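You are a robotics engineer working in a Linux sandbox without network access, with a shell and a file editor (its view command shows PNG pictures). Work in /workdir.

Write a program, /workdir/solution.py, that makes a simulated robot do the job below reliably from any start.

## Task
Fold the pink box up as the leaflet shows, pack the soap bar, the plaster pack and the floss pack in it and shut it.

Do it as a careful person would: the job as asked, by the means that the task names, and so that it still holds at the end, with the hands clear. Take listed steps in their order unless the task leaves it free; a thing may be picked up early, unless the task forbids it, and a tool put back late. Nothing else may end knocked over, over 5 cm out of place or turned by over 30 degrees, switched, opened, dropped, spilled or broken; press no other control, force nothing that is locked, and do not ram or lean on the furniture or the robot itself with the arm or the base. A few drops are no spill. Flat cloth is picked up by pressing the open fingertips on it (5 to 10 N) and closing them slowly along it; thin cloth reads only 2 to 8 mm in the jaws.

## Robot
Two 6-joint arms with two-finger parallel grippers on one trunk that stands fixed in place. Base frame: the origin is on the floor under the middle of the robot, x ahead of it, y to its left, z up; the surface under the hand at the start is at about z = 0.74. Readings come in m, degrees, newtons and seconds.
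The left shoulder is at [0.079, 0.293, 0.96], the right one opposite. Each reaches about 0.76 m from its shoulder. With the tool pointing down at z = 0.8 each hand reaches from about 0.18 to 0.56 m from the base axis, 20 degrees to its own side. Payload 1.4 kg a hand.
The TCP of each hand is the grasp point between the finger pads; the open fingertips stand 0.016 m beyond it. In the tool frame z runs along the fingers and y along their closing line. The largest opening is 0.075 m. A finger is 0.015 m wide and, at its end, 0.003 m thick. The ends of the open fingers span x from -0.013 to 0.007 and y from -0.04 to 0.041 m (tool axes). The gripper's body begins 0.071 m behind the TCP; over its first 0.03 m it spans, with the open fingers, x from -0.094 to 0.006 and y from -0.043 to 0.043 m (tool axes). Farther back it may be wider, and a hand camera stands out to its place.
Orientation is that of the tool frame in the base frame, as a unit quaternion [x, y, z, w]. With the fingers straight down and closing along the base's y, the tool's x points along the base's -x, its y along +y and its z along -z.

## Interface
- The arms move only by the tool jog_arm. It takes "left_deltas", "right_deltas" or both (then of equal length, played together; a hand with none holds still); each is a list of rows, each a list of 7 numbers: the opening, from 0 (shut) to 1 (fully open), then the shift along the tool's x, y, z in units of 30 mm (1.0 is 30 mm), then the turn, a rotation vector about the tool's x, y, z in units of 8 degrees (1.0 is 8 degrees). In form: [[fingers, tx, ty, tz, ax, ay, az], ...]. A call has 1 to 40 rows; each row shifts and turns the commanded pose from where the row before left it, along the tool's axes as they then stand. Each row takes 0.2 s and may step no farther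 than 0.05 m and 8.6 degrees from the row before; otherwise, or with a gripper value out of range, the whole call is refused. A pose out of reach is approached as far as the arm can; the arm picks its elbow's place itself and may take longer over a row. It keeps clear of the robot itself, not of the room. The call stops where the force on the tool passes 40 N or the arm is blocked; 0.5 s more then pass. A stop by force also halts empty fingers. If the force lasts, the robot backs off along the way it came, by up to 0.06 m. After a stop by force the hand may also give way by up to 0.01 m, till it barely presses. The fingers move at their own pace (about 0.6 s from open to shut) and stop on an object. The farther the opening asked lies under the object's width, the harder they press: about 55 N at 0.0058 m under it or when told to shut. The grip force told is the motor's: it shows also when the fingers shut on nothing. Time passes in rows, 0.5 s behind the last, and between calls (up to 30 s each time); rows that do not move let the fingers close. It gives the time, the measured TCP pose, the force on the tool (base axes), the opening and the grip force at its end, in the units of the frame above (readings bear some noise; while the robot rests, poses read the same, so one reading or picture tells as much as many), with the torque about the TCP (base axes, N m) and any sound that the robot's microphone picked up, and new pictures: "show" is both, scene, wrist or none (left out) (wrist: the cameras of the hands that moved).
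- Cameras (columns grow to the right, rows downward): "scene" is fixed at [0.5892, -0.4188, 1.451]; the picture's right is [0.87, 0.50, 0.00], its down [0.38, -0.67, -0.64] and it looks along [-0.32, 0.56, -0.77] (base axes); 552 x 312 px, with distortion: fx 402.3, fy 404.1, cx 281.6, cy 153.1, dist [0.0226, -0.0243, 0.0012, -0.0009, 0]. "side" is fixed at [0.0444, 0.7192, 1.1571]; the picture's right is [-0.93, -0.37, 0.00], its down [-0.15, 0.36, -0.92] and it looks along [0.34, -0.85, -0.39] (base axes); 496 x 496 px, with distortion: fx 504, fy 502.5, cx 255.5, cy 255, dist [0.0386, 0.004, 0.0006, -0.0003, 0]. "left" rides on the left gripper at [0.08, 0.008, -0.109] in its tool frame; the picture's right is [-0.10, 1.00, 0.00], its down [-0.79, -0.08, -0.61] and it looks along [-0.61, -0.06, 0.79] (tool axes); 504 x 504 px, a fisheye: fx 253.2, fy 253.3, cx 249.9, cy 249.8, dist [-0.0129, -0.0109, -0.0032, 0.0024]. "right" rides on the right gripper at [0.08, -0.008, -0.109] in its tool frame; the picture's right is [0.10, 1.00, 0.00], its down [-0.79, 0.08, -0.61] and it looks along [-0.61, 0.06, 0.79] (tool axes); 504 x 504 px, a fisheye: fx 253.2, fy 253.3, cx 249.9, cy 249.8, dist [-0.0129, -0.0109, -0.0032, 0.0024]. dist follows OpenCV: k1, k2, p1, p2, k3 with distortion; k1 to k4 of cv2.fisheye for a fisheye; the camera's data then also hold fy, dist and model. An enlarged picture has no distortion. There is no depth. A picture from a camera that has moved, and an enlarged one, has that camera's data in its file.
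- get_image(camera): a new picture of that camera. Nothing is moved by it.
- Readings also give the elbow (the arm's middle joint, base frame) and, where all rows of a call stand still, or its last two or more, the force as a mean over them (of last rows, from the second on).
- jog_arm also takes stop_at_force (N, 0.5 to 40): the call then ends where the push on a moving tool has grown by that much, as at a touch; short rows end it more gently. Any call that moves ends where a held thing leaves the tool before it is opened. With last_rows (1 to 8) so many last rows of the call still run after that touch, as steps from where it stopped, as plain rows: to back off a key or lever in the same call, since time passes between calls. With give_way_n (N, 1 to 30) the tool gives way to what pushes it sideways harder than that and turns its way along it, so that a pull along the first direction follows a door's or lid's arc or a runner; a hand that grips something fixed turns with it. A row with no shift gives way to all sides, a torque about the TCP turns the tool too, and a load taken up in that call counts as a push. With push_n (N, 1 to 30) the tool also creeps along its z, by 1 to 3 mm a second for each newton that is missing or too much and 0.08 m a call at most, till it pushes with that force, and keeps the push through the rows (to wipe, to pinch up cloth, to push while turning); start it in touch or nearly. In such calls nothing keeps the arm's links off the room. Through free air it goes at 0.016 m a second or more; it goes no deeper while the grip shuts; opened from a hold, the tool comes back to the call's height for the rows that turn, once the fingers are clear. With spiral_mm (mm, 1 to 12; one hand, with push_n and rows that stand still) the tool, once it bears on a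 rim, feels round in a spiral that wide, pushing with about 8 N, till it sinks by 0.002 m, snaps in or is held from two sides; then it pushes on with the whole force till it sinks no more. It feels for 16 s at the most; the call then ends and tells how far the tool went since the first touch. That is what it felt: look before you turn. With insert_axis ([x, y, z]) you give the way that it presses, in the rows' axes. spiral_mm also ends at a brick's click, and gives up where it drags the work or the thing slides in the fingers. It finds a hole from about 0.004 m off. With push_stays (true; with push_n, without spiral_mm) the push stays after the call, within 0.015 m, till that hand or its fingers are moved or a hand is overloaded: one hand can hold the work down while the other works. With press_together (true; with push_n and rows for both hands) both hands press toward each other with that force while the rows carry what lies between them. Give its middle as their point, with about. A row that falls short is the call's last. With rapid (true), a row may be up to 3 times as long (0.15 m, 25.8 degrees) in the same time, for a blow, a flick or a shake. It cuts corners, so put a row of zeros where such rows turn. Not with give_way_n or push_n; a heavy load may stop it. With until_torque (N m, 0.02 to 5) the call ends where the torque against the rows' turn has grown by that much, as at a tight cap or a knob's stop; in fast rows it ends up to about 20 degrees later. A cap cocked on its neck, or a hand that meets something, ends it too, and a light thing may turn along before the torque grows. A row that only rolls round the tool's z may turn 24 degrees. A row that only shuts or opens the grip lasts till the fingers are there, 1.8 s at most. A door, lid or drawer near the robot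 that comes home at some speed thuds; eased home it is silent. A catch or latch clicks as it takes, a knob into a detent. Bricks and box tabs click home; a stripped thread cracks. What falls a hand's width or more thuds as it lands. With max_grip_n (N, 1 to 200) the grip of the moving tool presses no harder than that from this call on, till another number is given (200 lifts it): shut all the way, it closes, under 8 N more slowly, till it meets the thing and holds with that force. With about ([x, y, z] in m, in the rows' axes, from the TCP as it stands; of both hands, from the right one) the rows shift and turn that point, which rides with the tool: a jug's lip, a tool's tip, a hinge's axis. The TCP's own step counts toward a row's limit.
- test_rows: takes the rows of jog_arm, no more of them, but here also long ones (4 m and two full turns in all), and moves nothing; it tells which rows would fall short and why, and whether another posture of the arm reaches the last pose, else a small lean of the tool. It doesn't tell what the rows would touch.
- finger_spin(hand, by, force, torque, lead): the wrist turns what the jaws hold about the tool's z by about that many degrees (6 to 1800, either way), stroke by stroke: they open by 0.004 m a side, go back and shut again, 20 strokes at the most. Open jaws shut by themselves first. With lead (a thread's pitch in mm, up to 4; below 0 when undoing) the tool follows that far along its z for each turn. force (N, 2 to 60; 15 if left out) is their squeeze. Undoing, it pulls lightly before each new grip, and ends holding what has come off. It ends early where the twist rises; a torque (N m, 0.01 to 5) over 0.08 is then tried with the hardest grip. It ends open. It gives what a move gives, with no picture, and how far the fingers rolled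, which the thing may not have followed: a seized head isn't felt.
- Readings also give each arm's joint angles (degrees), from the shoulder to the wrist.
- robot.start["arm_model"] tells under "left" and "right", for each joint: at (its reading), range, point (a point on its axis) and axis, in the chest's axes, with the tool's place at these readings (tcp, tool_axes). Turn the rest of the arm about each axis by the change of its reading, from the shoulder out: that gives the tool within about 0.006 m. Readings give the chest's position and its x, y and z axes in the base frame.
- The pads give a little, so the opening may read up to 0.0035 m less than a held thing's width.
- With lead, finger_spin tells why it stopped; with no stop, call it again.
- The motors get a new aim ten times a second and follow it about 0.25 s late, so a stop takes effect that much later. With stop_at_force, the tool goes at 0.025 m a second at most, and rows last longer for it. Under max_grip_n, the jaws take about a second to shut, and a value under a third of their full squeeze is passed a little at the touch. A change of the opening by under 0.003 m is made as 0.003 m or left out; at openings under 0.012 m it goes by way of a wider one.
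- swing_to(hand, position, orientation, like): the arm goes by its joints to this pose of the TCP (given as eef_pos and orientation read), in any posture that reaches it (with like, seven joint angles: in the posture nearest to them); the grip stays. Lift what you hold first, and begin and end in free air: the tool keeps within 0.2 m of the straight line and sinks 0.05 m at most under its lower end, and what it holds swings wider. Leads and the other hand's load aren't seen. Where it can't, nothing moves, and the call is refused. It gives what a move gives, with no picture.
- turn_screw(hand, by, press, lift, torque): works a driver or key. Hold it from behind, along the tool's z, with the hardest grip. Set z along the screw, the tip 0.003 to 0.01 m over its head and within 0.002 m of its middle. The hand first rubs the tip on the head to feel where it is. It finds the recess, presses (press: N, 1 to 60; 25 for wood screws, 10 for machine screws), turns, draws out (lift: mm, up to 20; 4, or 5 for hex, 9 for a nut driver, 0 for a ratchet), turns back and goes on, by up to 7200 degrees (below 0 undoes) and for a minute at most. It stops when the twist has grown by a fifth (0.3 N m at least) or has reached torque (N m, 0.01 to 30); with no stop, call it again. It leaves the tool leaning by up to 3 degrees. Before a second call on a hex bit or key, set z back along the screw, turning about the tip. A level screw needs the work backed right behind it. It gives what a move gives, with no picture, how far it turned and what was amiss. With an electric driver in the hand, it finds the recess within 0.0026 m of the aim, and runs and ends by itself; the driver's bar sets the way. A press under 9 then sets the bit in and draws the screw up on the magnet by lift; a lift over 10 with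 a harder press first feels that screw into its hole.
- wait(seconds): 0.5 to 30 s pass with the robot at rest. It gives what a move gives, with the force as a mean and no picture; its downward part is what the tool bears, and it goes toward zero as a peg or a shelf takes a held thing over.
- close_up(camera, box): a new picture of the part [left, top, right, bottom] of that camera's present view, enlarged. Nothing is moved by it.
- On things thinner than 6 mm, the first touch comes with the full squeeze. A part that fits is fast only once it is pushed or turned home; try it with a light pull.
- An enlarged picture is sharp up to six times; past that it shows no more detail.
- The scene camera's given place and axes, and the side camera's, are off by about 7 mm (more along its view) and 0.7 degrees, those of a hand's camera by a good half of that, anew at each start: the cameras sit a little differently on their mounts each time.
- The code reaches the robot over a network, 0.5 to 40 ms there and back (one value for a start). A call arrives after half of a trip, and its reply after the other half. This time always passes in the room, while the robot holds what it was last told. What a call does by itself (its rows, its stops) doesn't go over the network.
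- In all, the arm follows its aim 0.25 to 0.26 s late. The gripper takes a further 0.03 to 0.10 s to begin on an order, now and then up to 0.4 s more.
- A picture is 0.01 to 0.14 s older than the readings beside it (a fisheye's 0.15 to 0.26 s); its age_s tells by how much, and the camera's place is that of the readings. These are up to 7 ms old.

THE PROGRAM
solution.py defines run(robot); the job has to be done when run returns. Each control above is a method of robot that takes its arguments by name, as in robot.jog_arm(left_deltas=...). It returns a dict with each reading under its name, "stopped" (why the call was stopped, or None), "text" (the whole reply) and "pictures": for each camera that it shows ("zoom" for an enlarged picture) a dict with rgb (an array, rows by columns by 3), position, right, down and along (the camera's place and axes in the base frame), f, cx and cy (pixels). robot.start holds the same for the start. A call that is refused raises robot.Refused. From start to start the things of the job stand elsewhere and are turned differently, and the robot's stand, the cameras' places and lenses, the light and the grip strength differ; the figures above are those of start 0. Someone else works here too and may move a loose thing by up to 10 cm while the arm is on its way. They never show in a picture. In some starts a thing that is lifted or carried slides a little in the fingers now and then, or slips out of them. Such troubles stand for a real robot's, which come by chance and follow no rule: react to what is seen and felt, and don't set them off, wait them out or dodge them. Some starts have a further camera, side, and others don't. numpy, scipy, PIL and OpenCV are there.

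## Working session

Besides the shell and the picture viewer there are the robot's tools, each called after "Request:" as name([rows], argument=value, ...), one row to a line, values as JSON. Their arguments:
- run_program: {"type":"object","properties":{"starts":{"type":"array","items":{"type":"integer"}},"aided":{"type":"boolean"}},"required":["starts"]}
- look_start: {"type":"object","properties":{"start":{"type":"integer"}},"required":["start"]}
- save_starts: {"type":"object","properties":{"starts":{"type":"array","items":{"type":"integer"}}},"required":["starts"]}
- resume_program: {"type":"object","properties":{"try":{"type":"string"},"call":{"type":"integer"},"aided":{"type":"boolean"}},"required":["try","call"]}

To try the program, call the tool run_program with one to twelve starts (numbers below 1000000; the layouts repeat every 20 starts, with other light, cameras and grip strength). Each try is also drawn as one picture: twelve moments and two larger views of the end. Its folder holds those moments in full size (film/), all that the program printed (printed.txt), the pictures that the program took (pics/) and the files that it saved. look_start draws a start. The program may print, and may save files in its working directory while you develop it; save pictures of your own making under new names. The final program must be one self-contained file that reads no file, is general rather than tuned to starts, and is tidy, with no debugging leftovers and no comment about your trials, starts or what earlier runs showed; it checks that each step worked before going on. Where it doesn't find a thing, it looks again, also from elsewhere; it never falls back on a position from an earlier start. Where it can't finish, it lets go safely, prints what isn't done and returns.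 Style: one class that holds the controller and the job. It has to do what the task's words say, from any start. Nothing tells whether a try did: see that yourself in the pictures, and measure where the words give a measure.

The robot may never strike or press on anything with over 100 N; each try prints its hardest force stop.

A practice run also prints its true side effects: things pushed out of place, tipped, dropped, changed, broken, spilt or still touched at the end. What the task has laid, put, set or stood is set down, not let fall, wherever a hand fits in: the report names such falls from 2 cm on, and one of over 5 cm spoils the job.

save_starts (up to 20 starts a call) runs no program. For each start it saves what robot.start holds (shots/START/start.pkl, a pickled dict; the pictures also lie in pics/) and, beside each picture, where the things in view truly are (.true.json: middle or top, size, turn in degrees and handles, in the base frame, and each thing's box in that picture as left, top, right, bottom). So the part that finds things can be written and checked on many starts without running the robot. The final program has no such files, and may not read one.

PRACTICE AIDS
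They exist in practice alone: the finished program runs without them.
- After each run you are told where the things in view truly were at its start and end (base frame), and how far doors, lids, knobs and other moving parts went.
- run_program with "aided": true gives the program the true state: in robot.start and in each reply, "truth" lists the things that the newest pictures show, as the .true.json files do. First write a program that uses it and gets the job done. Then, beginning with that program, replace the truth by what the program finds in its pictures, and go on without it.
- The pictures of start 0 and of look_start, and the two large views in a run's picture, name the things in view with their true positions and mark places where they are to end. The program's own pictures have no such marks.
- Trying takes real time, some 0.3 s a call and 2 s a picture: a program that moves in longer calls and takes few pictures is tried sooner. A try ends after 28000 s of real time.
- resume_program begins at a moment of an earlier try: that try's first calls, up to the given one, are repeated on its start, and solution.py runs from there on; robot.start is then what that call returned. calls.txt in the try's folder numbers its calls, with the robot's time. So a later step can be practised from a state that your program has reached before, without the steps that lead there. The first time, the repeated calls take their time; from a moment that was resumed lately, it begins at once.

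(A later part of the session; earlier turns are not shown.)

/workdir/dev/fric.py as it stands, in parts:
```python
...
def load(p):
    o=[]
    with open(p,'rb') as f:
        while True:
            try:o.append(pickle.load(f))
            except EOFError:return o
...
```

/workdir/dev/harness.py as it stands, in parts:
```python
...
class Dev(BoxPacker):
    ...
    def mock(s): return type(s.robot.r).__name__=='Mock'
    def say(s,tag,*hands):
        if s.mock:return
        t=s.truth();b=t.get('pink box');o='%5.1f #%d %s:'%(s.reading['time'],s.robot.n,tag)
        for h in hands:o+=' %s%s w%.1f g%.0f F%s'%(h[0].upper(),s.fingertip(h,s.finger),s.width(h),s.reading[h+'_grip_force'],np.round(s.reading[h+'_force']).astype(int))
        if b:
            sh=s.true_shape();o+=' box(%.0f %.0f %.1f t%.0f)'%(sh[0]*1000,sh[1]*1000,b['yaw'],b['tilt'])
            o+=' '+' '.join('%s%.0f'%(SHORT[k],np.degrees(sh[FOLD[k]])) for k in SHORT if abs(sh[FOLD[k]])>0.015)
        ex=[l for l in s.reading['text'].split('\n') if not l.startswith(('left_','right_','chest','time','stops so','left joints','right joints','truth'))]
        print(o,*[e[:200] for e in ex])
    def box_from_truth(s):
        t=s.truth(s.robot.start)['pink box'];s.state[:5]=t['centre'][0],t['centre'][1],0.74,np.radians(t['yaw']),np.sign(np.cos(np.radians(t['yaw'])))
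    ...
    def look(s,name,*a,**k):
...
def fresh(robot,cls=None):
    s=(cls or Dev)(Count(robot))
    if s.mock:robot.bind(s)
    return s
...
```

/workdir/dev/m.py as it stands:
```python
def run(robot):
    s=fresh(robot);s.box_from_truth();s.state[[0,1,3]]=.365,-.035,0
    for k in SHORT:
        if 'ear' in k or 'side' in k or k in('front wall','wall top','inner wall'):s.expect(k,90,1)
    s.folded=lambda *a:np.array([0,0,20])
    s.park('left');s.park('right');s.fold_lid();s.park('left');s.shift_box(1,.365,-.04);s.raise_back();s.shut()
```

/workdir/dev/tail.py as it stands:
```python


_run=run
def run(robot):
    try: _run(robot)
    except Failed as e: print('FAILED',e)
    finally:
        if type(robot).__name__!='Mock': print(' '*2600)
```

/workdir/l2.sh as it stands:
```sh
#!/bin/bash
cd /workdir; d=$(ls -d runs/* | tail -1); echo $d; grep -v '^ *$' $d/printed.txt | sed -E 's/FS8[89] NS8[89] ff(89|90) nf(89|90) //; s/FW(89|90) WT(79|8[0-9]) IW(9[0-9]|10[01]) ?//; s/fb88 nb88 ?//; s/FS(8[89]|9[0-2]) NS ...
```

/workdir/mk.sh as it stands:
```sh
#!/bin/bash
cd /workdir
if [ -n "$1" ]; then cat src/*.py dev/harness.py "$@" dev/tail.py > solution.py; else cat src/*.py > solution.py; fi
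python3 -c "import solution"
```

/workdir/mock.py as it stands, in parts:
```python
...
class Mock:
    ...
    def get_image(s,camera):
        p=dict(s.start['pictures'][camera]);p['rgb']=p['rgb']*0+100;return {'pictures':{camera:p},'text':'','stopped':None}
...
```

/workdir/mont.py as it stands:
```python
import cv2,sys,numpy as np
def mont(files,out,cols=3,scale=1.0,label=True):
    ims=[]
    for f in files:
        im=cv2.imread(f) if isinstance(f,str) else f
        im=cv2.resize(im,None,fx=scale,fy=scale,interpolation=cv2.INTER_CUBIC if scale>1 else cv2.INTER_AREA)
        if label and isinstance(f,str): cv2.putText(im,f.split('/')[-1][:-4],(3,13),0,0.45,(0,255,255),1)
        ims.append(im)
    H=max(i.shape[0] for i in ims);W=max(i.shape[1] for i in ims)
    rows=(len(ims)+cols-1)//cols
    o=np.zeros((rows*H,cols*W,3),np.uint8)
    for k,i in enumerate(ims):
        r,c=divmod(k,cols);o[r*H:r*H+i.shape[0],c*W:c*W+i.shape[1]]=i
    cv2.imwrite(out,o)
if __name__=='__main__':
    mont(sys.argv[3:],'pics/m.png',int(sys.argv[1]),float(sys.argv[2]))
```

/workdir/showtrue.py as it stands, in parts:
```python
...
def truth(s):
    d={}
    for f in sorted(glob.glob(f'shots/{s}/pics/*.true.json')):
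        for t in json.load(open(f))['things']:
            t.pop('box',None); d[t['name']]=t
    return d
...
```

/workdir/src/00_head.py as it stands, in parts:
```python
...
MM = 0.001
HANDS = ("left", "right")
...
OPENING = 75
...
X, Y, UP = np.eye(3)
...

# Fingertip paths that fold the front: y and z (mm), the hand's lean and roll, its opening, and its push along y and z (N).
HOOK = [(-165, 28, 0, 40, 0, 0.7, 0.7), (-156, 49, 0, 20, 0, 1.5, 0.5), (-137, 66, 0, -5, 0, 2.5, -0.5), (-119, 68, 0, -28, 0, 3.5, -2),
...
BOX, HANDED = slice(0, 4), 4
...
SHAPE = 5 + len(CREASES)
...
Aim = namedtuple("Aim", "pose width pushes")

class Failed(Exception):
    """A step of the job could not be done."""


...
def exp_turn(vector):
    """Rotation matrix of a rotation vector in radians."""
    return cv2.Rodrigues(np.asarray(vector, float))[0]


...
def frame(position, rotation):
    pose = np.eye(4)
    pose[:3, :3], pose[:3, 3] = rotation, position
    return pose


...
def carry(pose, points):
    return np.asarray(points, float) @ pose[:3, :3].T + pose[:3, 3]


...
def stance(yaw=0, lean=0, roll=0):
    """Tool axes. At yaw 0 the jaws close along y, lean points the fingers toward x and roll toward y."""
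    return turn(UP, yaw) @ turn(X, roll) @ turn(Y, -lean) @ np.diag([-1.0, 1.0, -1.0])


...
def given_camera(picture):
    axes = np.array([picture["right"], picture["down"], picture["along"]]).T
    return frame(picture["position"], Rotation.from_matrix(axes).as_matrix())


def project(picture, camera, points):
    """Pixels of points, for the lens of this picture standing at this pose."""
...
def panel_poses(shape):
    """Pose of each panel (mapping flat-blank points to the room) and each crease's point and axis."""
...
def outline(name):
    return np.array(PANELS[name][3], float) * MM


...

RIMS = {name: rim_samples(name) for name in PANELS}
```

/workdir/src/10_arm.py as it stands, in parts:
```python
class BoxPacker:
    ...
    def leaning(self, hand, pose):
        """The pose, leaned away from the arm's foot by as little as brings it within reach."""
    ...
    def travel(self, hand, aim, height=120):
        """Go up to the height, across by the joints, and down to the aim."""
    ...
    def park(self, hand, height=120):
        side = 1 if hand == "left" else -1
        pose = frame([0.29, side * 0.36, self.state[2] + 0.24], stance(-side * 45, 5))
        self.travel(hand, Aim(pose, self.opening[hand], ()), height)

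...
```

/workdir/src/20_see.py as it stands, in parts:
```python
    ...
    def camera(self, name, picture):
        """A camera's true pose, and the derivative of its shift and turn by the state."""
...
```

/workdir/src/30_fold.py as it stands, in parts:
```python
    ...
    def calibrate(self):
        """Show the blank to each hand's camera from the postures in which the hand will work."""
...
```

```bash
cd /workdir && ./l2.sh | cut -c1-190
```

```text
runs/049_start9
738.6 #448 tuck_flap: R[  -0.6 -117.9  100.9] w0.0 g42 F[ 2 -1  0] box(367 -45 -1.0 t0) fb98 nb98 BW91 LID66 fw94 nw92 FL60
739.4 #449 tuck_flap: R[ -0.6 -87.3 102.2] w0.0 g42 F[-1  0  0] box(367 -45 -1.0 t0) fb98 nb98 BW91 LID66 fw94 nw92 FL60
740.7 #450 tuck_flap: R[  0.5 -77.6  95.7] w0.0 g41 F[ 0 -1  0] L[-0.6 84.5 44.3] w59.8 g0 F[1 0 1] box(367 -46 -1.0 t0) fb97 nb97 BW91 LID66 fw94 nw92 FL62
741.8 #451 tuck_flap: R[  0.4 -73.3  85.2] w0.0 g42 F[ 0 -1  1] L[-0.7 84.5 43.4] w59.8 g0 F[0 2 0] box(367 -46 -1.0 t0) fb96 nb93 BW91 LID68 fw94 nw92 FL79
743.0 #452 tuck_flap: R[  0.2 -66.8  80.6] w0.0 g41 F[ 0 -2  1] L[-0.7 84.8 43. ] w59.8 g0 F[0 2 1] box(367 -46 -1.0 t0) fb96 nb93 BW90 LID70 fw94 nw92 FL93
743.9 #453 tuck_flap: R[  0.  -62.4  75.2] w0.0 g42 F[ 0 -2  1] L[-1.2 87.  42.4] w59.8 g0 F[-1  4  1] box(367 -45 -1.0 t0) fb96 nb93 BW88 LID74 fw94 nw92 FL99
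744.9 #454 tuck_flap: R[  0.1 -62.4  64.4] w0.0 g41 F[ 0 -3  0] L[-0.9 87.5 42.6] w59.8 g0 F[0 4 2] box(367 -45 -1.0 t0) fb96 nb93 BW88 LID78 fw94 nw92 FL101
745.8 #455 tuck_flap: R[ -0.1 -62.5  55.9] w0.0 g41 F[-1 -3  0] L[-0.7 87.6 42.5] w59.8 g0 F[0 2 2] box(367 -45 -1.0 t0) fb96 nb93 BW87 LID82 fw94 nw92 FL102
747.3 #456 tuck_flap: R[ -1.7 -75.3  55.7] w0.0 g42 F[-2  0 -1] L[-0.7 87.  44.5] w59.8 g0 F[0 1 3] box(366 -47 -1.0 t0) fb95 nb93 BW88 LID83 fw94 nw92 FL93
747.3 #456 CKPT tucked: box(366 -47 -1.0 t0) fb95 nb93 BW88 LID83 fw94 nw92 FL93
   look #457 right run: err[-0.2  5.1  0. ] 0.9 BW-46 LID-83 FL-33 hand[-1.3  0.2 -0.8]
748.4 #458 press_home: R[ -1.9 -98.4  97.3] w0.0 g42 F[-1  0  0] box(366 -47 -1.0 t0) fb95 nb93 BW88 LID83 fw94 nw92 FL93
749.3 #459 press_home: R[ -1.5 -49.6  93.8] w0.0 g42 F[-1  0  0] box(366 -47 -1.0 t0) fb95 nb93 BW88 LID83 fw94 nw92 FL93
752.7 #460 press_home: R[ -7.1 -65.5  45.9] w0.0 g42 F[0 0 8] L[-1.5 88.5 41.7] w59.8 g0 F[0 1 2] box(366 -48 -1.0 t0) fb95 nb94 BW89 LID93 fw94 nw92 FL87
758.9 #462 press_home: L[-1.7 89.  43.1] w59.8 g0 F[0 0 0] box(366 -48 -1.0 t0) fb95 nb93 BW89 LID94 fw94 nw92 FL86
760.1 #463 press_home: L[-2.4 88.5 97.4] w59.8 g0 F[-1  1 -1] box(366 -48 -1.0 t0) fb95 nb93 BW89 LID94 fw94 nw92 FL86
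761.0 #464 press_home: R[-10.2 -64.6  47.1] w0.0 g41 F[1 1 0] box(366 -48 -1.0 t0) fb95 nb92 BW88 LID95 fw94 nw92 FL85
762.1 #465 press_home: R[ -9.  -64.7  93.2] w0.0 g42 F[ 2  1 -1] box(366 -48 -1.0 t0) fb95 nb92 BW88 LID95 fw94 nw92 FL85
767.6 #466 end: box(366 -48 -1.0 t0) fb95 nb92 BW88 LID95 fw94 nw92 FL85
788.2 #467 end: box(366 -48 -1.0 t0) fb95 nb92 BW88 LID95 fw94 nw92 FL85
   look #468 right run: err[-0.   6.3  0. ] 0.9 LID-12 FL+8 hand[-0.4 -0.2 -0.1]
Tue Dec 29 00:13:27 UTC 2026
```

```bash
cd /workdir && cp -r src src_049
python3 mont.py 3 0.8 runs/049_start9/pics/*right.png runs/049_start9/film/11*
```

```text
(no output)
```

View /workdir/pics/m.png

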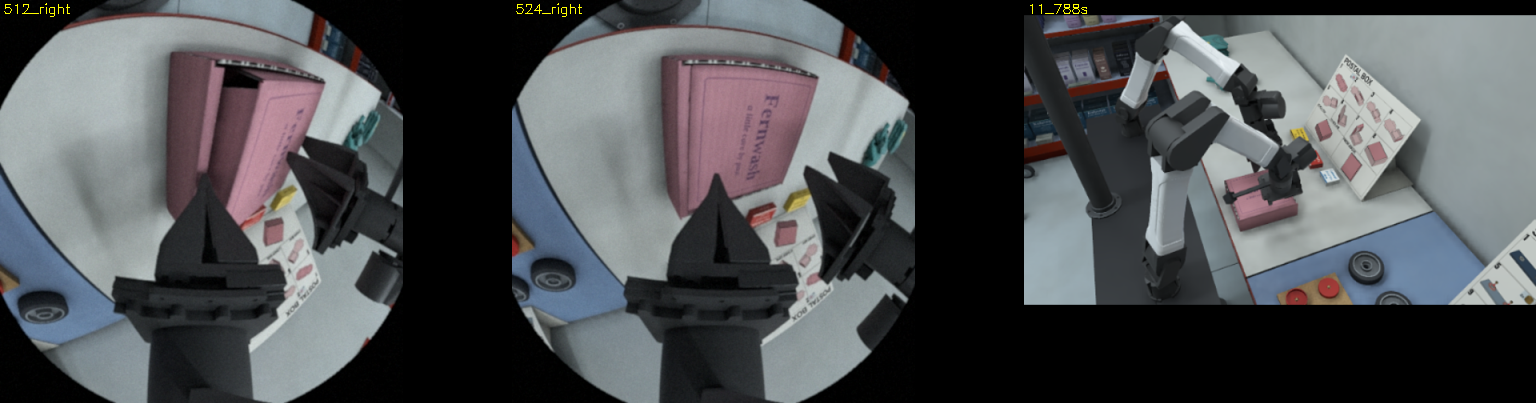

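```bash
cd /workdir && cat dev/top.py showtrue.py; python3 mont.py 4 0.68 shots/{1,3,6,13,16,4,8,17}/pics/000_scene.png; for i in $(seq 0 19); do ls shots/$i/pics | grep -c png; done | tr '\n' ' '
```

```text
import sys,pickle,numpy as np,cv2
sys.path.insert(0,'/workdir')
import solution as S
def top(p,z=0.74,res=0.002):
    xs=np.arange(0.85,0.05,-res);ys=np.arange(0.6,-0.6,-res);X,Y=np.meshgrid(xs,ys,indexing='ij')
    P=np.stack([X,Y,0*X+z],-1);c=S.given_camera(p);u=S.project(p,c,P).astype(np.float32)
    im=cv2.remap(p['rgb'],u[...,0],u[...,1],cv2.INTER_LINEAR);im[((P-c[:3,3])@c[:3,2])<0.02]=0
    for x in np.arange(0.1,0.85,0.1):r=int((0.85-x)/res);im[r,::4]=(0,255,255);cv2.putText(im,'%.1f'%x,(0,r),0,0.35,(255,255,0))
    for y in np.arange(-0.5,0.6,0.1):r=int((0.6-y)/res);im[::4,r]=(0,255,255)
    im[::2,int(0.6/res)]=(255,0,0)
    return im
if __name__=='__main__':
    ims=[]
    for n in sys.argv[1:]:
        st=pickle.load(open(f'/workdir/shots/{n}/start.pkl','rb'));im=top(st['pictures']['scene']);cv2.putText(im,n,(30,20),0,0.7,(255,255,0),2);ims.append(im)
    while len(ims)%3:ims.append(ims[0]*0)
    cv2.imwrite('/workdir/pics/m.png',np.vstack([np.hstack(ims[i:i+3]) for i in range(0,len(ims),3)])[...,::-1])
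import json,glob,pickle,sys
import numpy as np
def truth(s):
    d={}
    for f in sorted(glob.glob(f'shots/{s}/pics/*.true.json')):
        for t in json.load(open(f))['things']:
            t.pop('box',None); d[t['name']]=t
    return d
if __name__=='__main__':
    allk={}
    for s in range(20):
        d=truth(s)
        st=pickle.load(open(f'shots/{s}/start.pkl','rb'))
        print(s, list(st['pictures']), st['chest position'])
        for k in d:
            allk.setdefault(k,s)
            if 'size' in d[k]: print('   ',k,d[k].get('centre',d[k].get('top')),d[k]['size'],d[k]['yaw'])
    print(allk)
    st=pickle.load(open(f'shots/0/start.pkl','rb'))
    for k,v in st.items():
        if k!='pictures': print(k,v)
    print({k:(v if k!='rgb' else v.shape) for k,v in st['pictures']['left'].items()})
4 4 4 4 4 4 4 4 4 4 4 4 4 4 4 4 4 4 4 4 
```

View /workdir/pics/m.png

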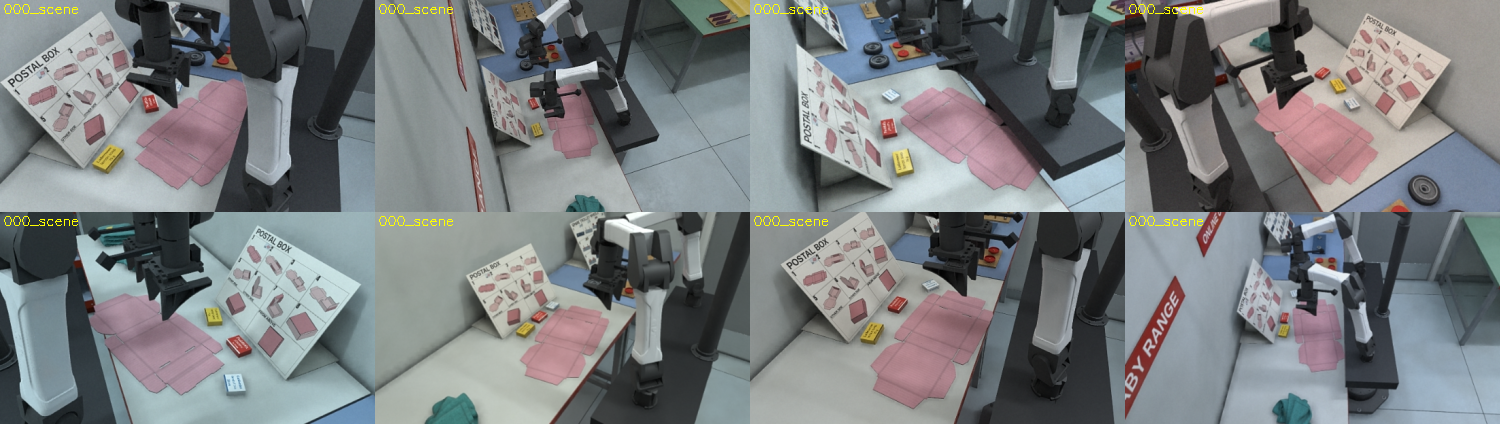

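```bash
cd /workdir && python3 - <<'E'
import json,glob,cv2,numpy as np,pickle
from showtrue import truth
rows=[]
for s in range(20):
    d=truth(s);o='%2d'%s
    for k in('pink box','soap bar','plaster pack','floss pack'):
        t=d.get(k);o+=' | '+('-' if t is None else '%d %d %d y%d %s'%(*(np.array(t['centre'])*1000),t['yaw'],'x'.join('%.0f'%(v*1000) for v in t['size']) if s in(0,1,2) else ''))
    print(o)
for k in('soap bar','plaster pack','floss pack'):
    ims=[]
    for s in range(20):
        best=None
        for cam in('left','right','side','scene'):
            f=f'shots/{s}/pics/000_{cam}'
            try:T=json.load(open(f+'.true.json'))['things']
            except:continue
            for t in T:
                if t['name']==k and 'box' in t:
                    b=t['box'];a=(b[2]-b[0])*(b[3]-b[1])
                    if best is None or a>best[0]:best=(a,f,b)
        if best is None:ims.append(np.zeros((110,110,3),np.uint8));continue
        im=cv2.imread(best[1]+'.png');b=best[2];c=((b[0]+b[2])/2,(b[1]+b[3])/2);w=int(max(b[2]-b[0],b[3]-b[1])*1.5)
        ims.append(cv2.resize(cv2.getRectSubPix(im,(w,w),c),(110,110),interpolation=cv2.INTER_CUBIC))
    rows.append(np.hstack(ims[:12]))
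cv2.imwrite('pics/m.png',np.vstack(rows))
E
```

```text
 0 | 306 -26 741 y0 173x163x3 | 489 173 750 y87 78x50x20 | 505 -13 749 y-90 70x46x19 | 500 -121 749 y-112 56x48x18
 1 | 300 32 741 y161 173x163x3 | 501 209 750 y-96 78x50x20 | 493 -46 749 y-54 70x46x19 | 444 -157 749 y-81 56x48x18
 2 | 304 -175 741 y6 173x163x3 | 504 48 750 y-94 78x50x20 | 500 -296 749 y111 70x46x19 | 489 -121 749 y-79 56x48x18
 3 | 285 48 741 y-9  | 502 144 750 y-87  | 475 -45 749 y-83  | 430 -157 749 y-116 
 4 | 481 -8 741 y10  | 652 114 750 y-86  | 661 0 749 y-90  | 661 -110 749 y-88 
 5 | 329 -15 741 y7  | 549 208 750 y98  | 529 59 749 y-75  | 548 -97 749 y-102 
 6 | 288 81 741 y23  | 502 191 750 y-96  | 505 39 749 y-98  | 453 -120 749 y-66 
 7 | 272 30 741 y17  | 498 164 750 y-96  | 497 64 749 y-101  | 455 -178 749 y-124 
 8 | 388 67 741 y-7  | 600 198 750 y-83  | 589 36 749 y-93  | 520 -118 749 y55 
 9 | 413 -50 741 y0  | 602 194 750 y-98  | 596 64 749 y-96  | 607 -34 749 y-93 
10 | 356 -39 741 y28  | 549 44 750 y-102  | 561 -100 749 y-90  | 492 -272 749 y1 
11 | 471 19 741 y14  | 650 125 750 y-75  | 661 -50 749 y-90  | 617 -254 749 y51 
12 | 296 -41 741 y-4  | 505 155 750 y-89  | 479 58 749 y-95  | 494 -128 749 y-88 
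13 | 444 -187 741 y15  | 650 18 750 y-101  | 644 134 749 y22  | 633 -109 749 y-99 
14 | 302 -99 741 y-3  | 496 18 750 y-110  | 500 -128 749 y-101  | 496 -240 749 y-105 
15 | 427 -83 741 y4  | 649 71 750 y-92  | 625 -111 749 y-117  | 577 -261 749 y-77 
16 | 351 19 741 y18  | 552 71 750 y-108  | 556 -90 749 y-88  | 468 -211 749 y-110 
17 | 322 -4 741 y10  | 502 74 750 y-99  | 510 -26 749 y-94  | 470 -231 749 y-68 
18 | 352 38 741 y6  | 553 132 750 y-90  | 556 4 749 y-99  | 537 -106 749 y-109 
19 | 319 59 741 y11  | 499 205 750 y111  | 512 72 749 y-91  | 508 -44 749 y-74 
```

View /workdir/pics/m.png

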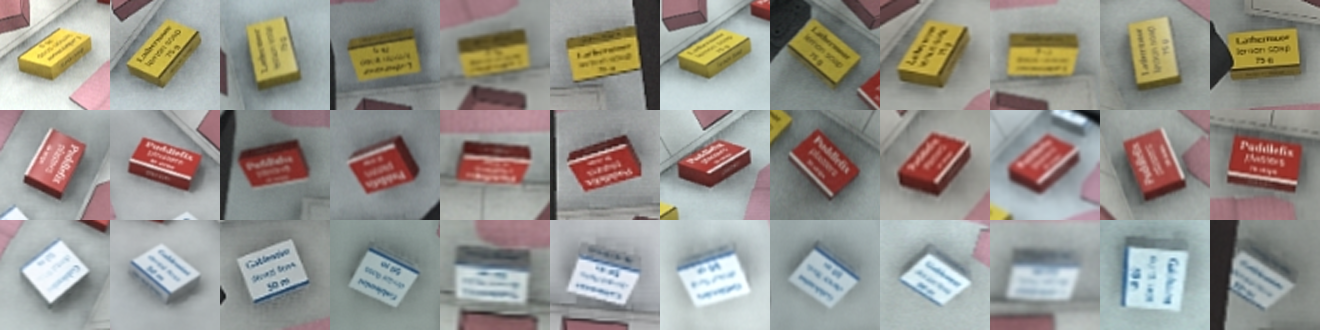

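```bash
cd /workdir && python3 - <<'E'
p='src/00_head.py';s=open(p).read()
s=s.replace('''# Fingertip paths''','''# Length, width and height of the things to pack (mm).
GOODS = {"soap bar": (78, 50, 20), "plaster pack": (70, 46, 19), "floss pack": (56, 48, 18)}
TABLE = 0.74

# Fingertip paths''')
s=s.replace('''

class Failed''','''
# A picture and the true pose of its camera.
View = namedtuple("View", "picture camera")


class Failed''')
s=s.replace('''RIMS = {name''','''def overhead(view, middle, cells, step):
    """The view as seen from straight above, on a square grid of a level plane; rows go along x. Black where unseen."""
    offsets = np.arange(-cells, cells + 1) * step
    points = np.stack(np.meshgrid(offsets, offsets, [0.0], indexing="ij"), -1)[:, :, 0] + middle
    pixels = project(view.picture, view.camera, points).astype(np.float32)
    return cv2.remap(view.picture["rgb"], pixels[..., 0], pixels[..., 1], cv2.INTER_LINEAR).astype(np.float32)


def shadow(view, faces, middle, cells, step):
    """The cells of such a grid that the faces (polygons in the room) hide from the view."""
    eye, hidden = view.camera[:3, 3], np.zeros((2 * cells + 1,) * 2, np.uint8)
    for face in faces:
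        reach = 1 / np.maximum((eye[2] - face[:, 2:]) / (eye[2] - middle[2]), 0.25)
        corners = (eye + (face - eye) * reach - middle)[:, 1::-1] / step + cells
        cv2.fillPoly(hidden, [np.round(corners * 16).astype(np.int32)], 1, shift=4)
    return hidden


def balanced(rgb):
    """Colours as shares of those of the pale table nearby."""
    light = rgb.mean(-1)
    pale = (np.ptp(rgb, axis=-1) < 0.2 * light) & (light > 0.55 * np.percentile(light, 90))
    if pale.sum() < 50:
        return rgb / 180
    typical = np.median(rgb[pale], axis=0)
    pale &= np.ptp(rgb / typical, axis=-1) < 0.07 * light / typical.mean()
    small = cv2.resize(np.dstack([rgb, np.ones_like(light)]) * pale[..., None], (24, 24), interpolation=cv2.INTER_AREA)
    near = cv2.resize(cv2.GaussianBlur(small, (0, 0), 1.2), light.shape[::-1]) + 0.01 * np.r_[typical, 1]
    return (rgb * near[..., 3:] / near[..., :3]).astype(np.float32)


def likeness(name, rgb):
    """1 where an overhead picture has the colour of the named thing, -1 where it has another, 0 where it is dark."""
    red, green, blue = np.moveaxis(balanced(rgb), -1, 0)
    total = red + green + blue + 0.1
    if name == "soap bar":
        like = (green - blue) / total > 0.14
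    elif name == "plaster pack":
        like = (red - np.maximum(green, blue)) / total > 0.27
    elif name == "floss pack":
        like = (blue > red) & ((blue > 1.11) | ((blue - red) / total > 0.05) & (blue > 0.7))
    else:
        like = ((red - green) / total > 0.055) & ((red - green) / total < 0.3) & (blue > 0.9 * green)
    return np.where(like & (total > 0.4), 1, np.where(total > 1.5, -1, 0)).astype(np.float32)


def match(name, views, faces_at, middle, yaws, span, radius, step):
    """How well a thing's shadow fits its colour, for each yaw and each shift from the middle by up to span.

    A thing that is wholly seen in one view scores about 1 there.
    """
    cells, around = round(radius / step), np.ones((5, 5), np.uint8)
    scores = np.zeros((len(yaws),) + (2 * round(span / step) + 1,) * 2, np.float32)
    for view in views:
        colour = likeness(name, overhead(view, middle, cells + round(span / step), step))
        for score, yaw in zip(scores, yaws):
            inside = shadow(view, faces_at(yaw), middle, cells, step)
            score += cv2.matchTemplate(colour, (2.0 * inside - cv2.dilate(inside, around)).astype(np.float32), cv2.TM_CCORR) / max(inside.sum(), 1)
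    return scores


def best_match(scores, middle, yaws, step):
    """The best place (x, y, yaw) of a match, and its score."""
    turned, row, column = np.unravel_index(scores.argmax(), scores.shape)
    return np.r_[middle[:2] + (np.array([row, column]) - scores.shape[1] // 2) * step, yaws[turned]], float(scores.max())


def block_faces(name, place, table):
    """The faces that show a thing's colour: of the white floss pack only the top does."""
    length, width, height = np.multiply(GOODS[name], MM)
    ring = np.array([(1, 1, 0), (-1, 1, 0), (-1, -1, 0), (1, -1, 0)]) * (length / 2, width / 2, 0)
    low = carry(frame([*place[:2], table], exp_turn(UP * place[2])), ring)
    high = low + height * UP
    sides = [np.array([low[i - 1], low[i], high[i], high[i - 1]]) for i in range(4)]
    return [high] + sides * (name != "floss pack")


def box_faces(shape):
    return [carry(pose, np.c_[outline(name), np.zeros(len(outline(name)))]) for name, pose in panel_poses(shape)[0].items()]


RIMS = {name''')
open(p,'w').write(s)
E
cat > src/25_find.py <<'E'

    # ---------------------------------------------------------------- finding things

    def view(self, name):
        picture = self.robot.get_image(camera=name)["pictures"][name]
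        return View(picture, self.camera(name, picture)[0])

    def match_box(self, views, middle, yaws, span):
        def faces_at(yaw):
            shape = self.state[:SHAPE].copy()
            shape[BOX] = *middle, yaw
            return box_faces(shape)

        return match("box", views, faces_at, middle, yaws, span, 0.4, 4 * MM)

    def search_blank(self, views):
        """Place (x, y, yaw) of the flat blank anywhere before the robot, and its score."""
        middle, yaws = np.array([0.38, 0, TABLE]), np.radians(np.arange(-90, 270, 4))
        return best_match(self.match_box(views, middle, yaws, 0.32), middle, yaws, 4 * MM)

    def search_good(self, name, views, near=None, span=0.12):
        """Place (x, y, yaw) of a thing to pack, anywhere or near a place, and its score."""
        height = self.state[2] + GOODS[name][2] * MM * (1 if name == "floss pack" else 0.5)
        place, span = (np.array([0.5, 0, 0]), 0.45) if near is None else (near, span)
        for step, turns in ((3 * MM, np.arange(-90, 90, 10)), (2 * MM, np.arange(-12, 13, 4)), (MM, np.arange(-4, 5))):
            middle, yaws = np.r_[place[:2], height], place[2] + np.radians(turns)
            scores = match(name, views, lambda yaw: block_faces(name, (*middle[:2], yaw), self.state[2]), middle, yaws, span, 0.07, step)
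            (place, score), span = best_match(scores, middle, yaws, step), 0.03 if step > 2 * MM else 0.01
        return place, score
E
./mk.sh dev/m.py; cat > /tmp/t.py <<'E'
import sys;sys.path.insert(0,'/workdir/dev')
from st import *
import time
for n in range(20):
    m=mock.Mock(n);s=S.fresh(m);s.state[2]=.74;s.state[4]=1
    V={k:View(p,given_camera(p)) for k,p in m.start['pictures'].items()};t=m.T['pink box'];o='%2d'%n
    for use in(('scene',),('scene','left','right'),):
        t0=time.time();pl,sc=s.search_blank([V[k] for k in use]);o+=' | %4.0f %4.0f %5.0f s%.2f'%(*(pl[:2]-t['centre'][:2])*1000,(np.degrees(pl[2])-t['yaw']+180)%360-180,sc)
    o+=' t%.1f'%(time.time()-t0)
    for k in GOODS:
        pl,sc=s.search_good(k,[V['scene'],V['side']]);t=m.T[k];o+=' | %4.0f %4.0f %4.0f s%.2f'%(*(pl[:2]-t['centre'][:2])*1000,(np.degrees(pl[2])-t['yaw']+90)%180-90,sc)
    print(o)
E
python3 /tmp/t.py
```

```text
 0 |   -6   -6     2 s0.98 |   -2   -6     2 s2.56 t1.2 |   -7    6   -1 s1.27 | -182 -349   15 s0.31 |   -4   18  -10 s-1.27
 1 |    4    0     1 s0.87 |    4   -4     1 s2.79 t1.2 |    2    2   -3 s1.14 | -169 -343  -18 s0.49 |  -10    6    3 s-0.38
 2 |   -8    7     0 s1.00 |   -4   11     0 s2.67 t1.2 |    1    8   -8 s0.09 |   -8   15   13 s-0.28 |    8    8   13 s-0.42
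 3 |   19    4    -1 s0.84 |    3   -4     3 s2.31 t1.4 |   10   12   18 s0.80 | -205 -356   41 s0.06 |  -47 -119  -67 s1.42
 4 |   -9   -8     0 s1.04 |  -13  -12     0 s2.58 t1.4 |   -4   -7   -1 s1.12 |  239  114   60 s0.07 | -345 -214   88 s0.45
 5 |   -1   11    -1 s0.90 |   -1    7    -1 s2.75 t1.4 |   -2    8    2 s1.18 |    0   10    6 s-0.05 |   53 -228  -54 s1.24
 6 |    0   15    -1 s1.00 |    4    3    -1 s2.63 t1.4 |    0   -3    0 s1.05 | -187 -418   -4 s-0.33 |   -1    9    8 s-0.98
 7 |    8   10     1 s0.83 |    0   -2     1 s2.33 t1.3 |    9    6   -2 s1.26 |    6    0   -2 s-0.06 |    6    7   -1 s0.22
 8 |    0    1     1 s1.02 |    4    1     1 s2.74 t1.3 |   -1    2    4 s1.18 | -246 -489   12 s0.17 |    2    8    3 s-0.08
 9 |    7   -2     2 s0.83 |    7  -10     2 s2.42 t1.2 |   14   -5  -18 s1.05 | -244 -463   26 s-0.28 | -318 -302    2 s1.73
10 |    4    7     2 s0.89 |    4   15     2 s2.53 t1.3 |    6    4   -5 s0.54 | -384 -213   54 s-0.15 | -242 -158  -33 s1.73
11 |   -3  -23     0 s1.06 |   -3    5     0 s2.61 t1.3 |    0  -10    1 s1.19 |   -2  -10   -4 s-0.19 |  108 -154  -51 s1.70
12 |   -8   -3    -2 s0.83 |    0   -3     2 s2.27 t1.3 |    1   -1    3 s1.23 |    4   -2   -1 s0.11 |    4   -2    0 s0.05
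13 |    4   -5    -1 s0.94 |    0   -1    -1 s2.46 t1.5 |    2   -4   -4 s1.34 | -419  183   52 s0.46 |   -6   -1    0 s-0.51
14 |    2   11     1 s0.90 |   -2    3     1 s2.80 t1.6 |   -1    8   -9 s0.58 | -394 -119   33 s-1.67 |   -4   17    1 s-0.05
15 |   -7   11     2 s1.00 |   -7    3    -2 s2.68 t1.5 |   -1    8   -8 s-0.06 | -371  414   53 s-0.09 |   -9   17    2 s-0.44
16 |   -7   17     0 s1.03 |   -3  -11    -4 s2.79 t1.6 |   -2   15   -8 s0.95 |    0    8  -19 s-0.14 |   -4   15   -4 s-0.60
17 |   -6  -20     0 s1.00 |   -2  -20     0 s2.64 t1.7 |   -8  -16    3 s0.26 | -382 -229   16 s-0.15 |   -6    2    1 s-0.58
18 |  -12   18     0 s0.93 |   -8   18     0 s2.57 t1.5 |    8    5    0 s0.68 | -266 -439   55 s0.25 |  -18   24   -2 s-0.31
19 |   -3    1    -1 s1.03 |   -7   13    -1 s2.73 t1.6 |   -4    0    4 s1.64 | -275 -523    1 s0.65 |   -4    1    0 s0.32
```

```bash
cd /workdir && python3 - <<'E'
p='src/25_find.py';s=open(p).read()
s+='''
    def find_blank(self):
        """Find the flat blank in all cameras' pictures, and take the side on which its lid lies."""
        self.state[2], self.state[HANDED] = TABLE, 1
        for hand in HANDS:
            self.park(hand)
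        place, score = self.search_blank([self.view(name) for name in ("scene", *HANDS)])
        if score < 0.8:
            raise Failed("the flat pink box is not in sight")
        self.state[[0, 1, 3]], self.state[HANDED] = place, np.sign(np.cos(place[2]))

    def look_down(self, hand, x, y, height=240):
        """A view of the table around a place from above."""
        pose = self.leaning(hand, frame([x - 0.1, y, self.state[2] + height * MM], stance(0, 10)))
        self.travel(hand, Aim(pose, OPENING, ()))
        picture = self.look(hand)
        return View(picture, self.camera(hand, picture)[0])
'''
open(p,'w').write(s)
p='dev/harness.py';s=open(p).read()
s=s.replace("        if s.mock:return\n        s.before","        if s.mock:return s.robot.start['pictures'][name]\n        s.before")
open(p,'w').write(s)
E
cat > dev/a3.py <<'E'
def run(robot):
    s=fresh(robot);s.verbose=1;s.truth(robot.start)
    if s.mock:s.box_from_truth()
    else:s.find_blank()
    V=[];s.calibrate()
    for h,sd in(('left',1),('right',-1)):
        for y in(.22,.02):V.append(s.look_down(h,.48,sd*y))
        s.park(h)
    if not s.mock:pickle.dump(dict(V=[tuple(v) for v in V],T=s.truth(),state=s.state),open('survey.pkl','wb'))
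E
./mk.sh dev/a3.py; python3 mock.py $(seq 0 19) 2>&1 | grep -v "^start\|mock time" | sort | uniq -c | sort -rn | head -20
```

```text
      1   near: t=28 calibrate: plate / rightmid1 6
      1   near: t=27 calibrate: plate / rightroot1 6
      1   near: t=27 calibrate: plate / rightmid1 -4
      1   near: t=14 calibrate: hands / rightroot1-arm 4
```

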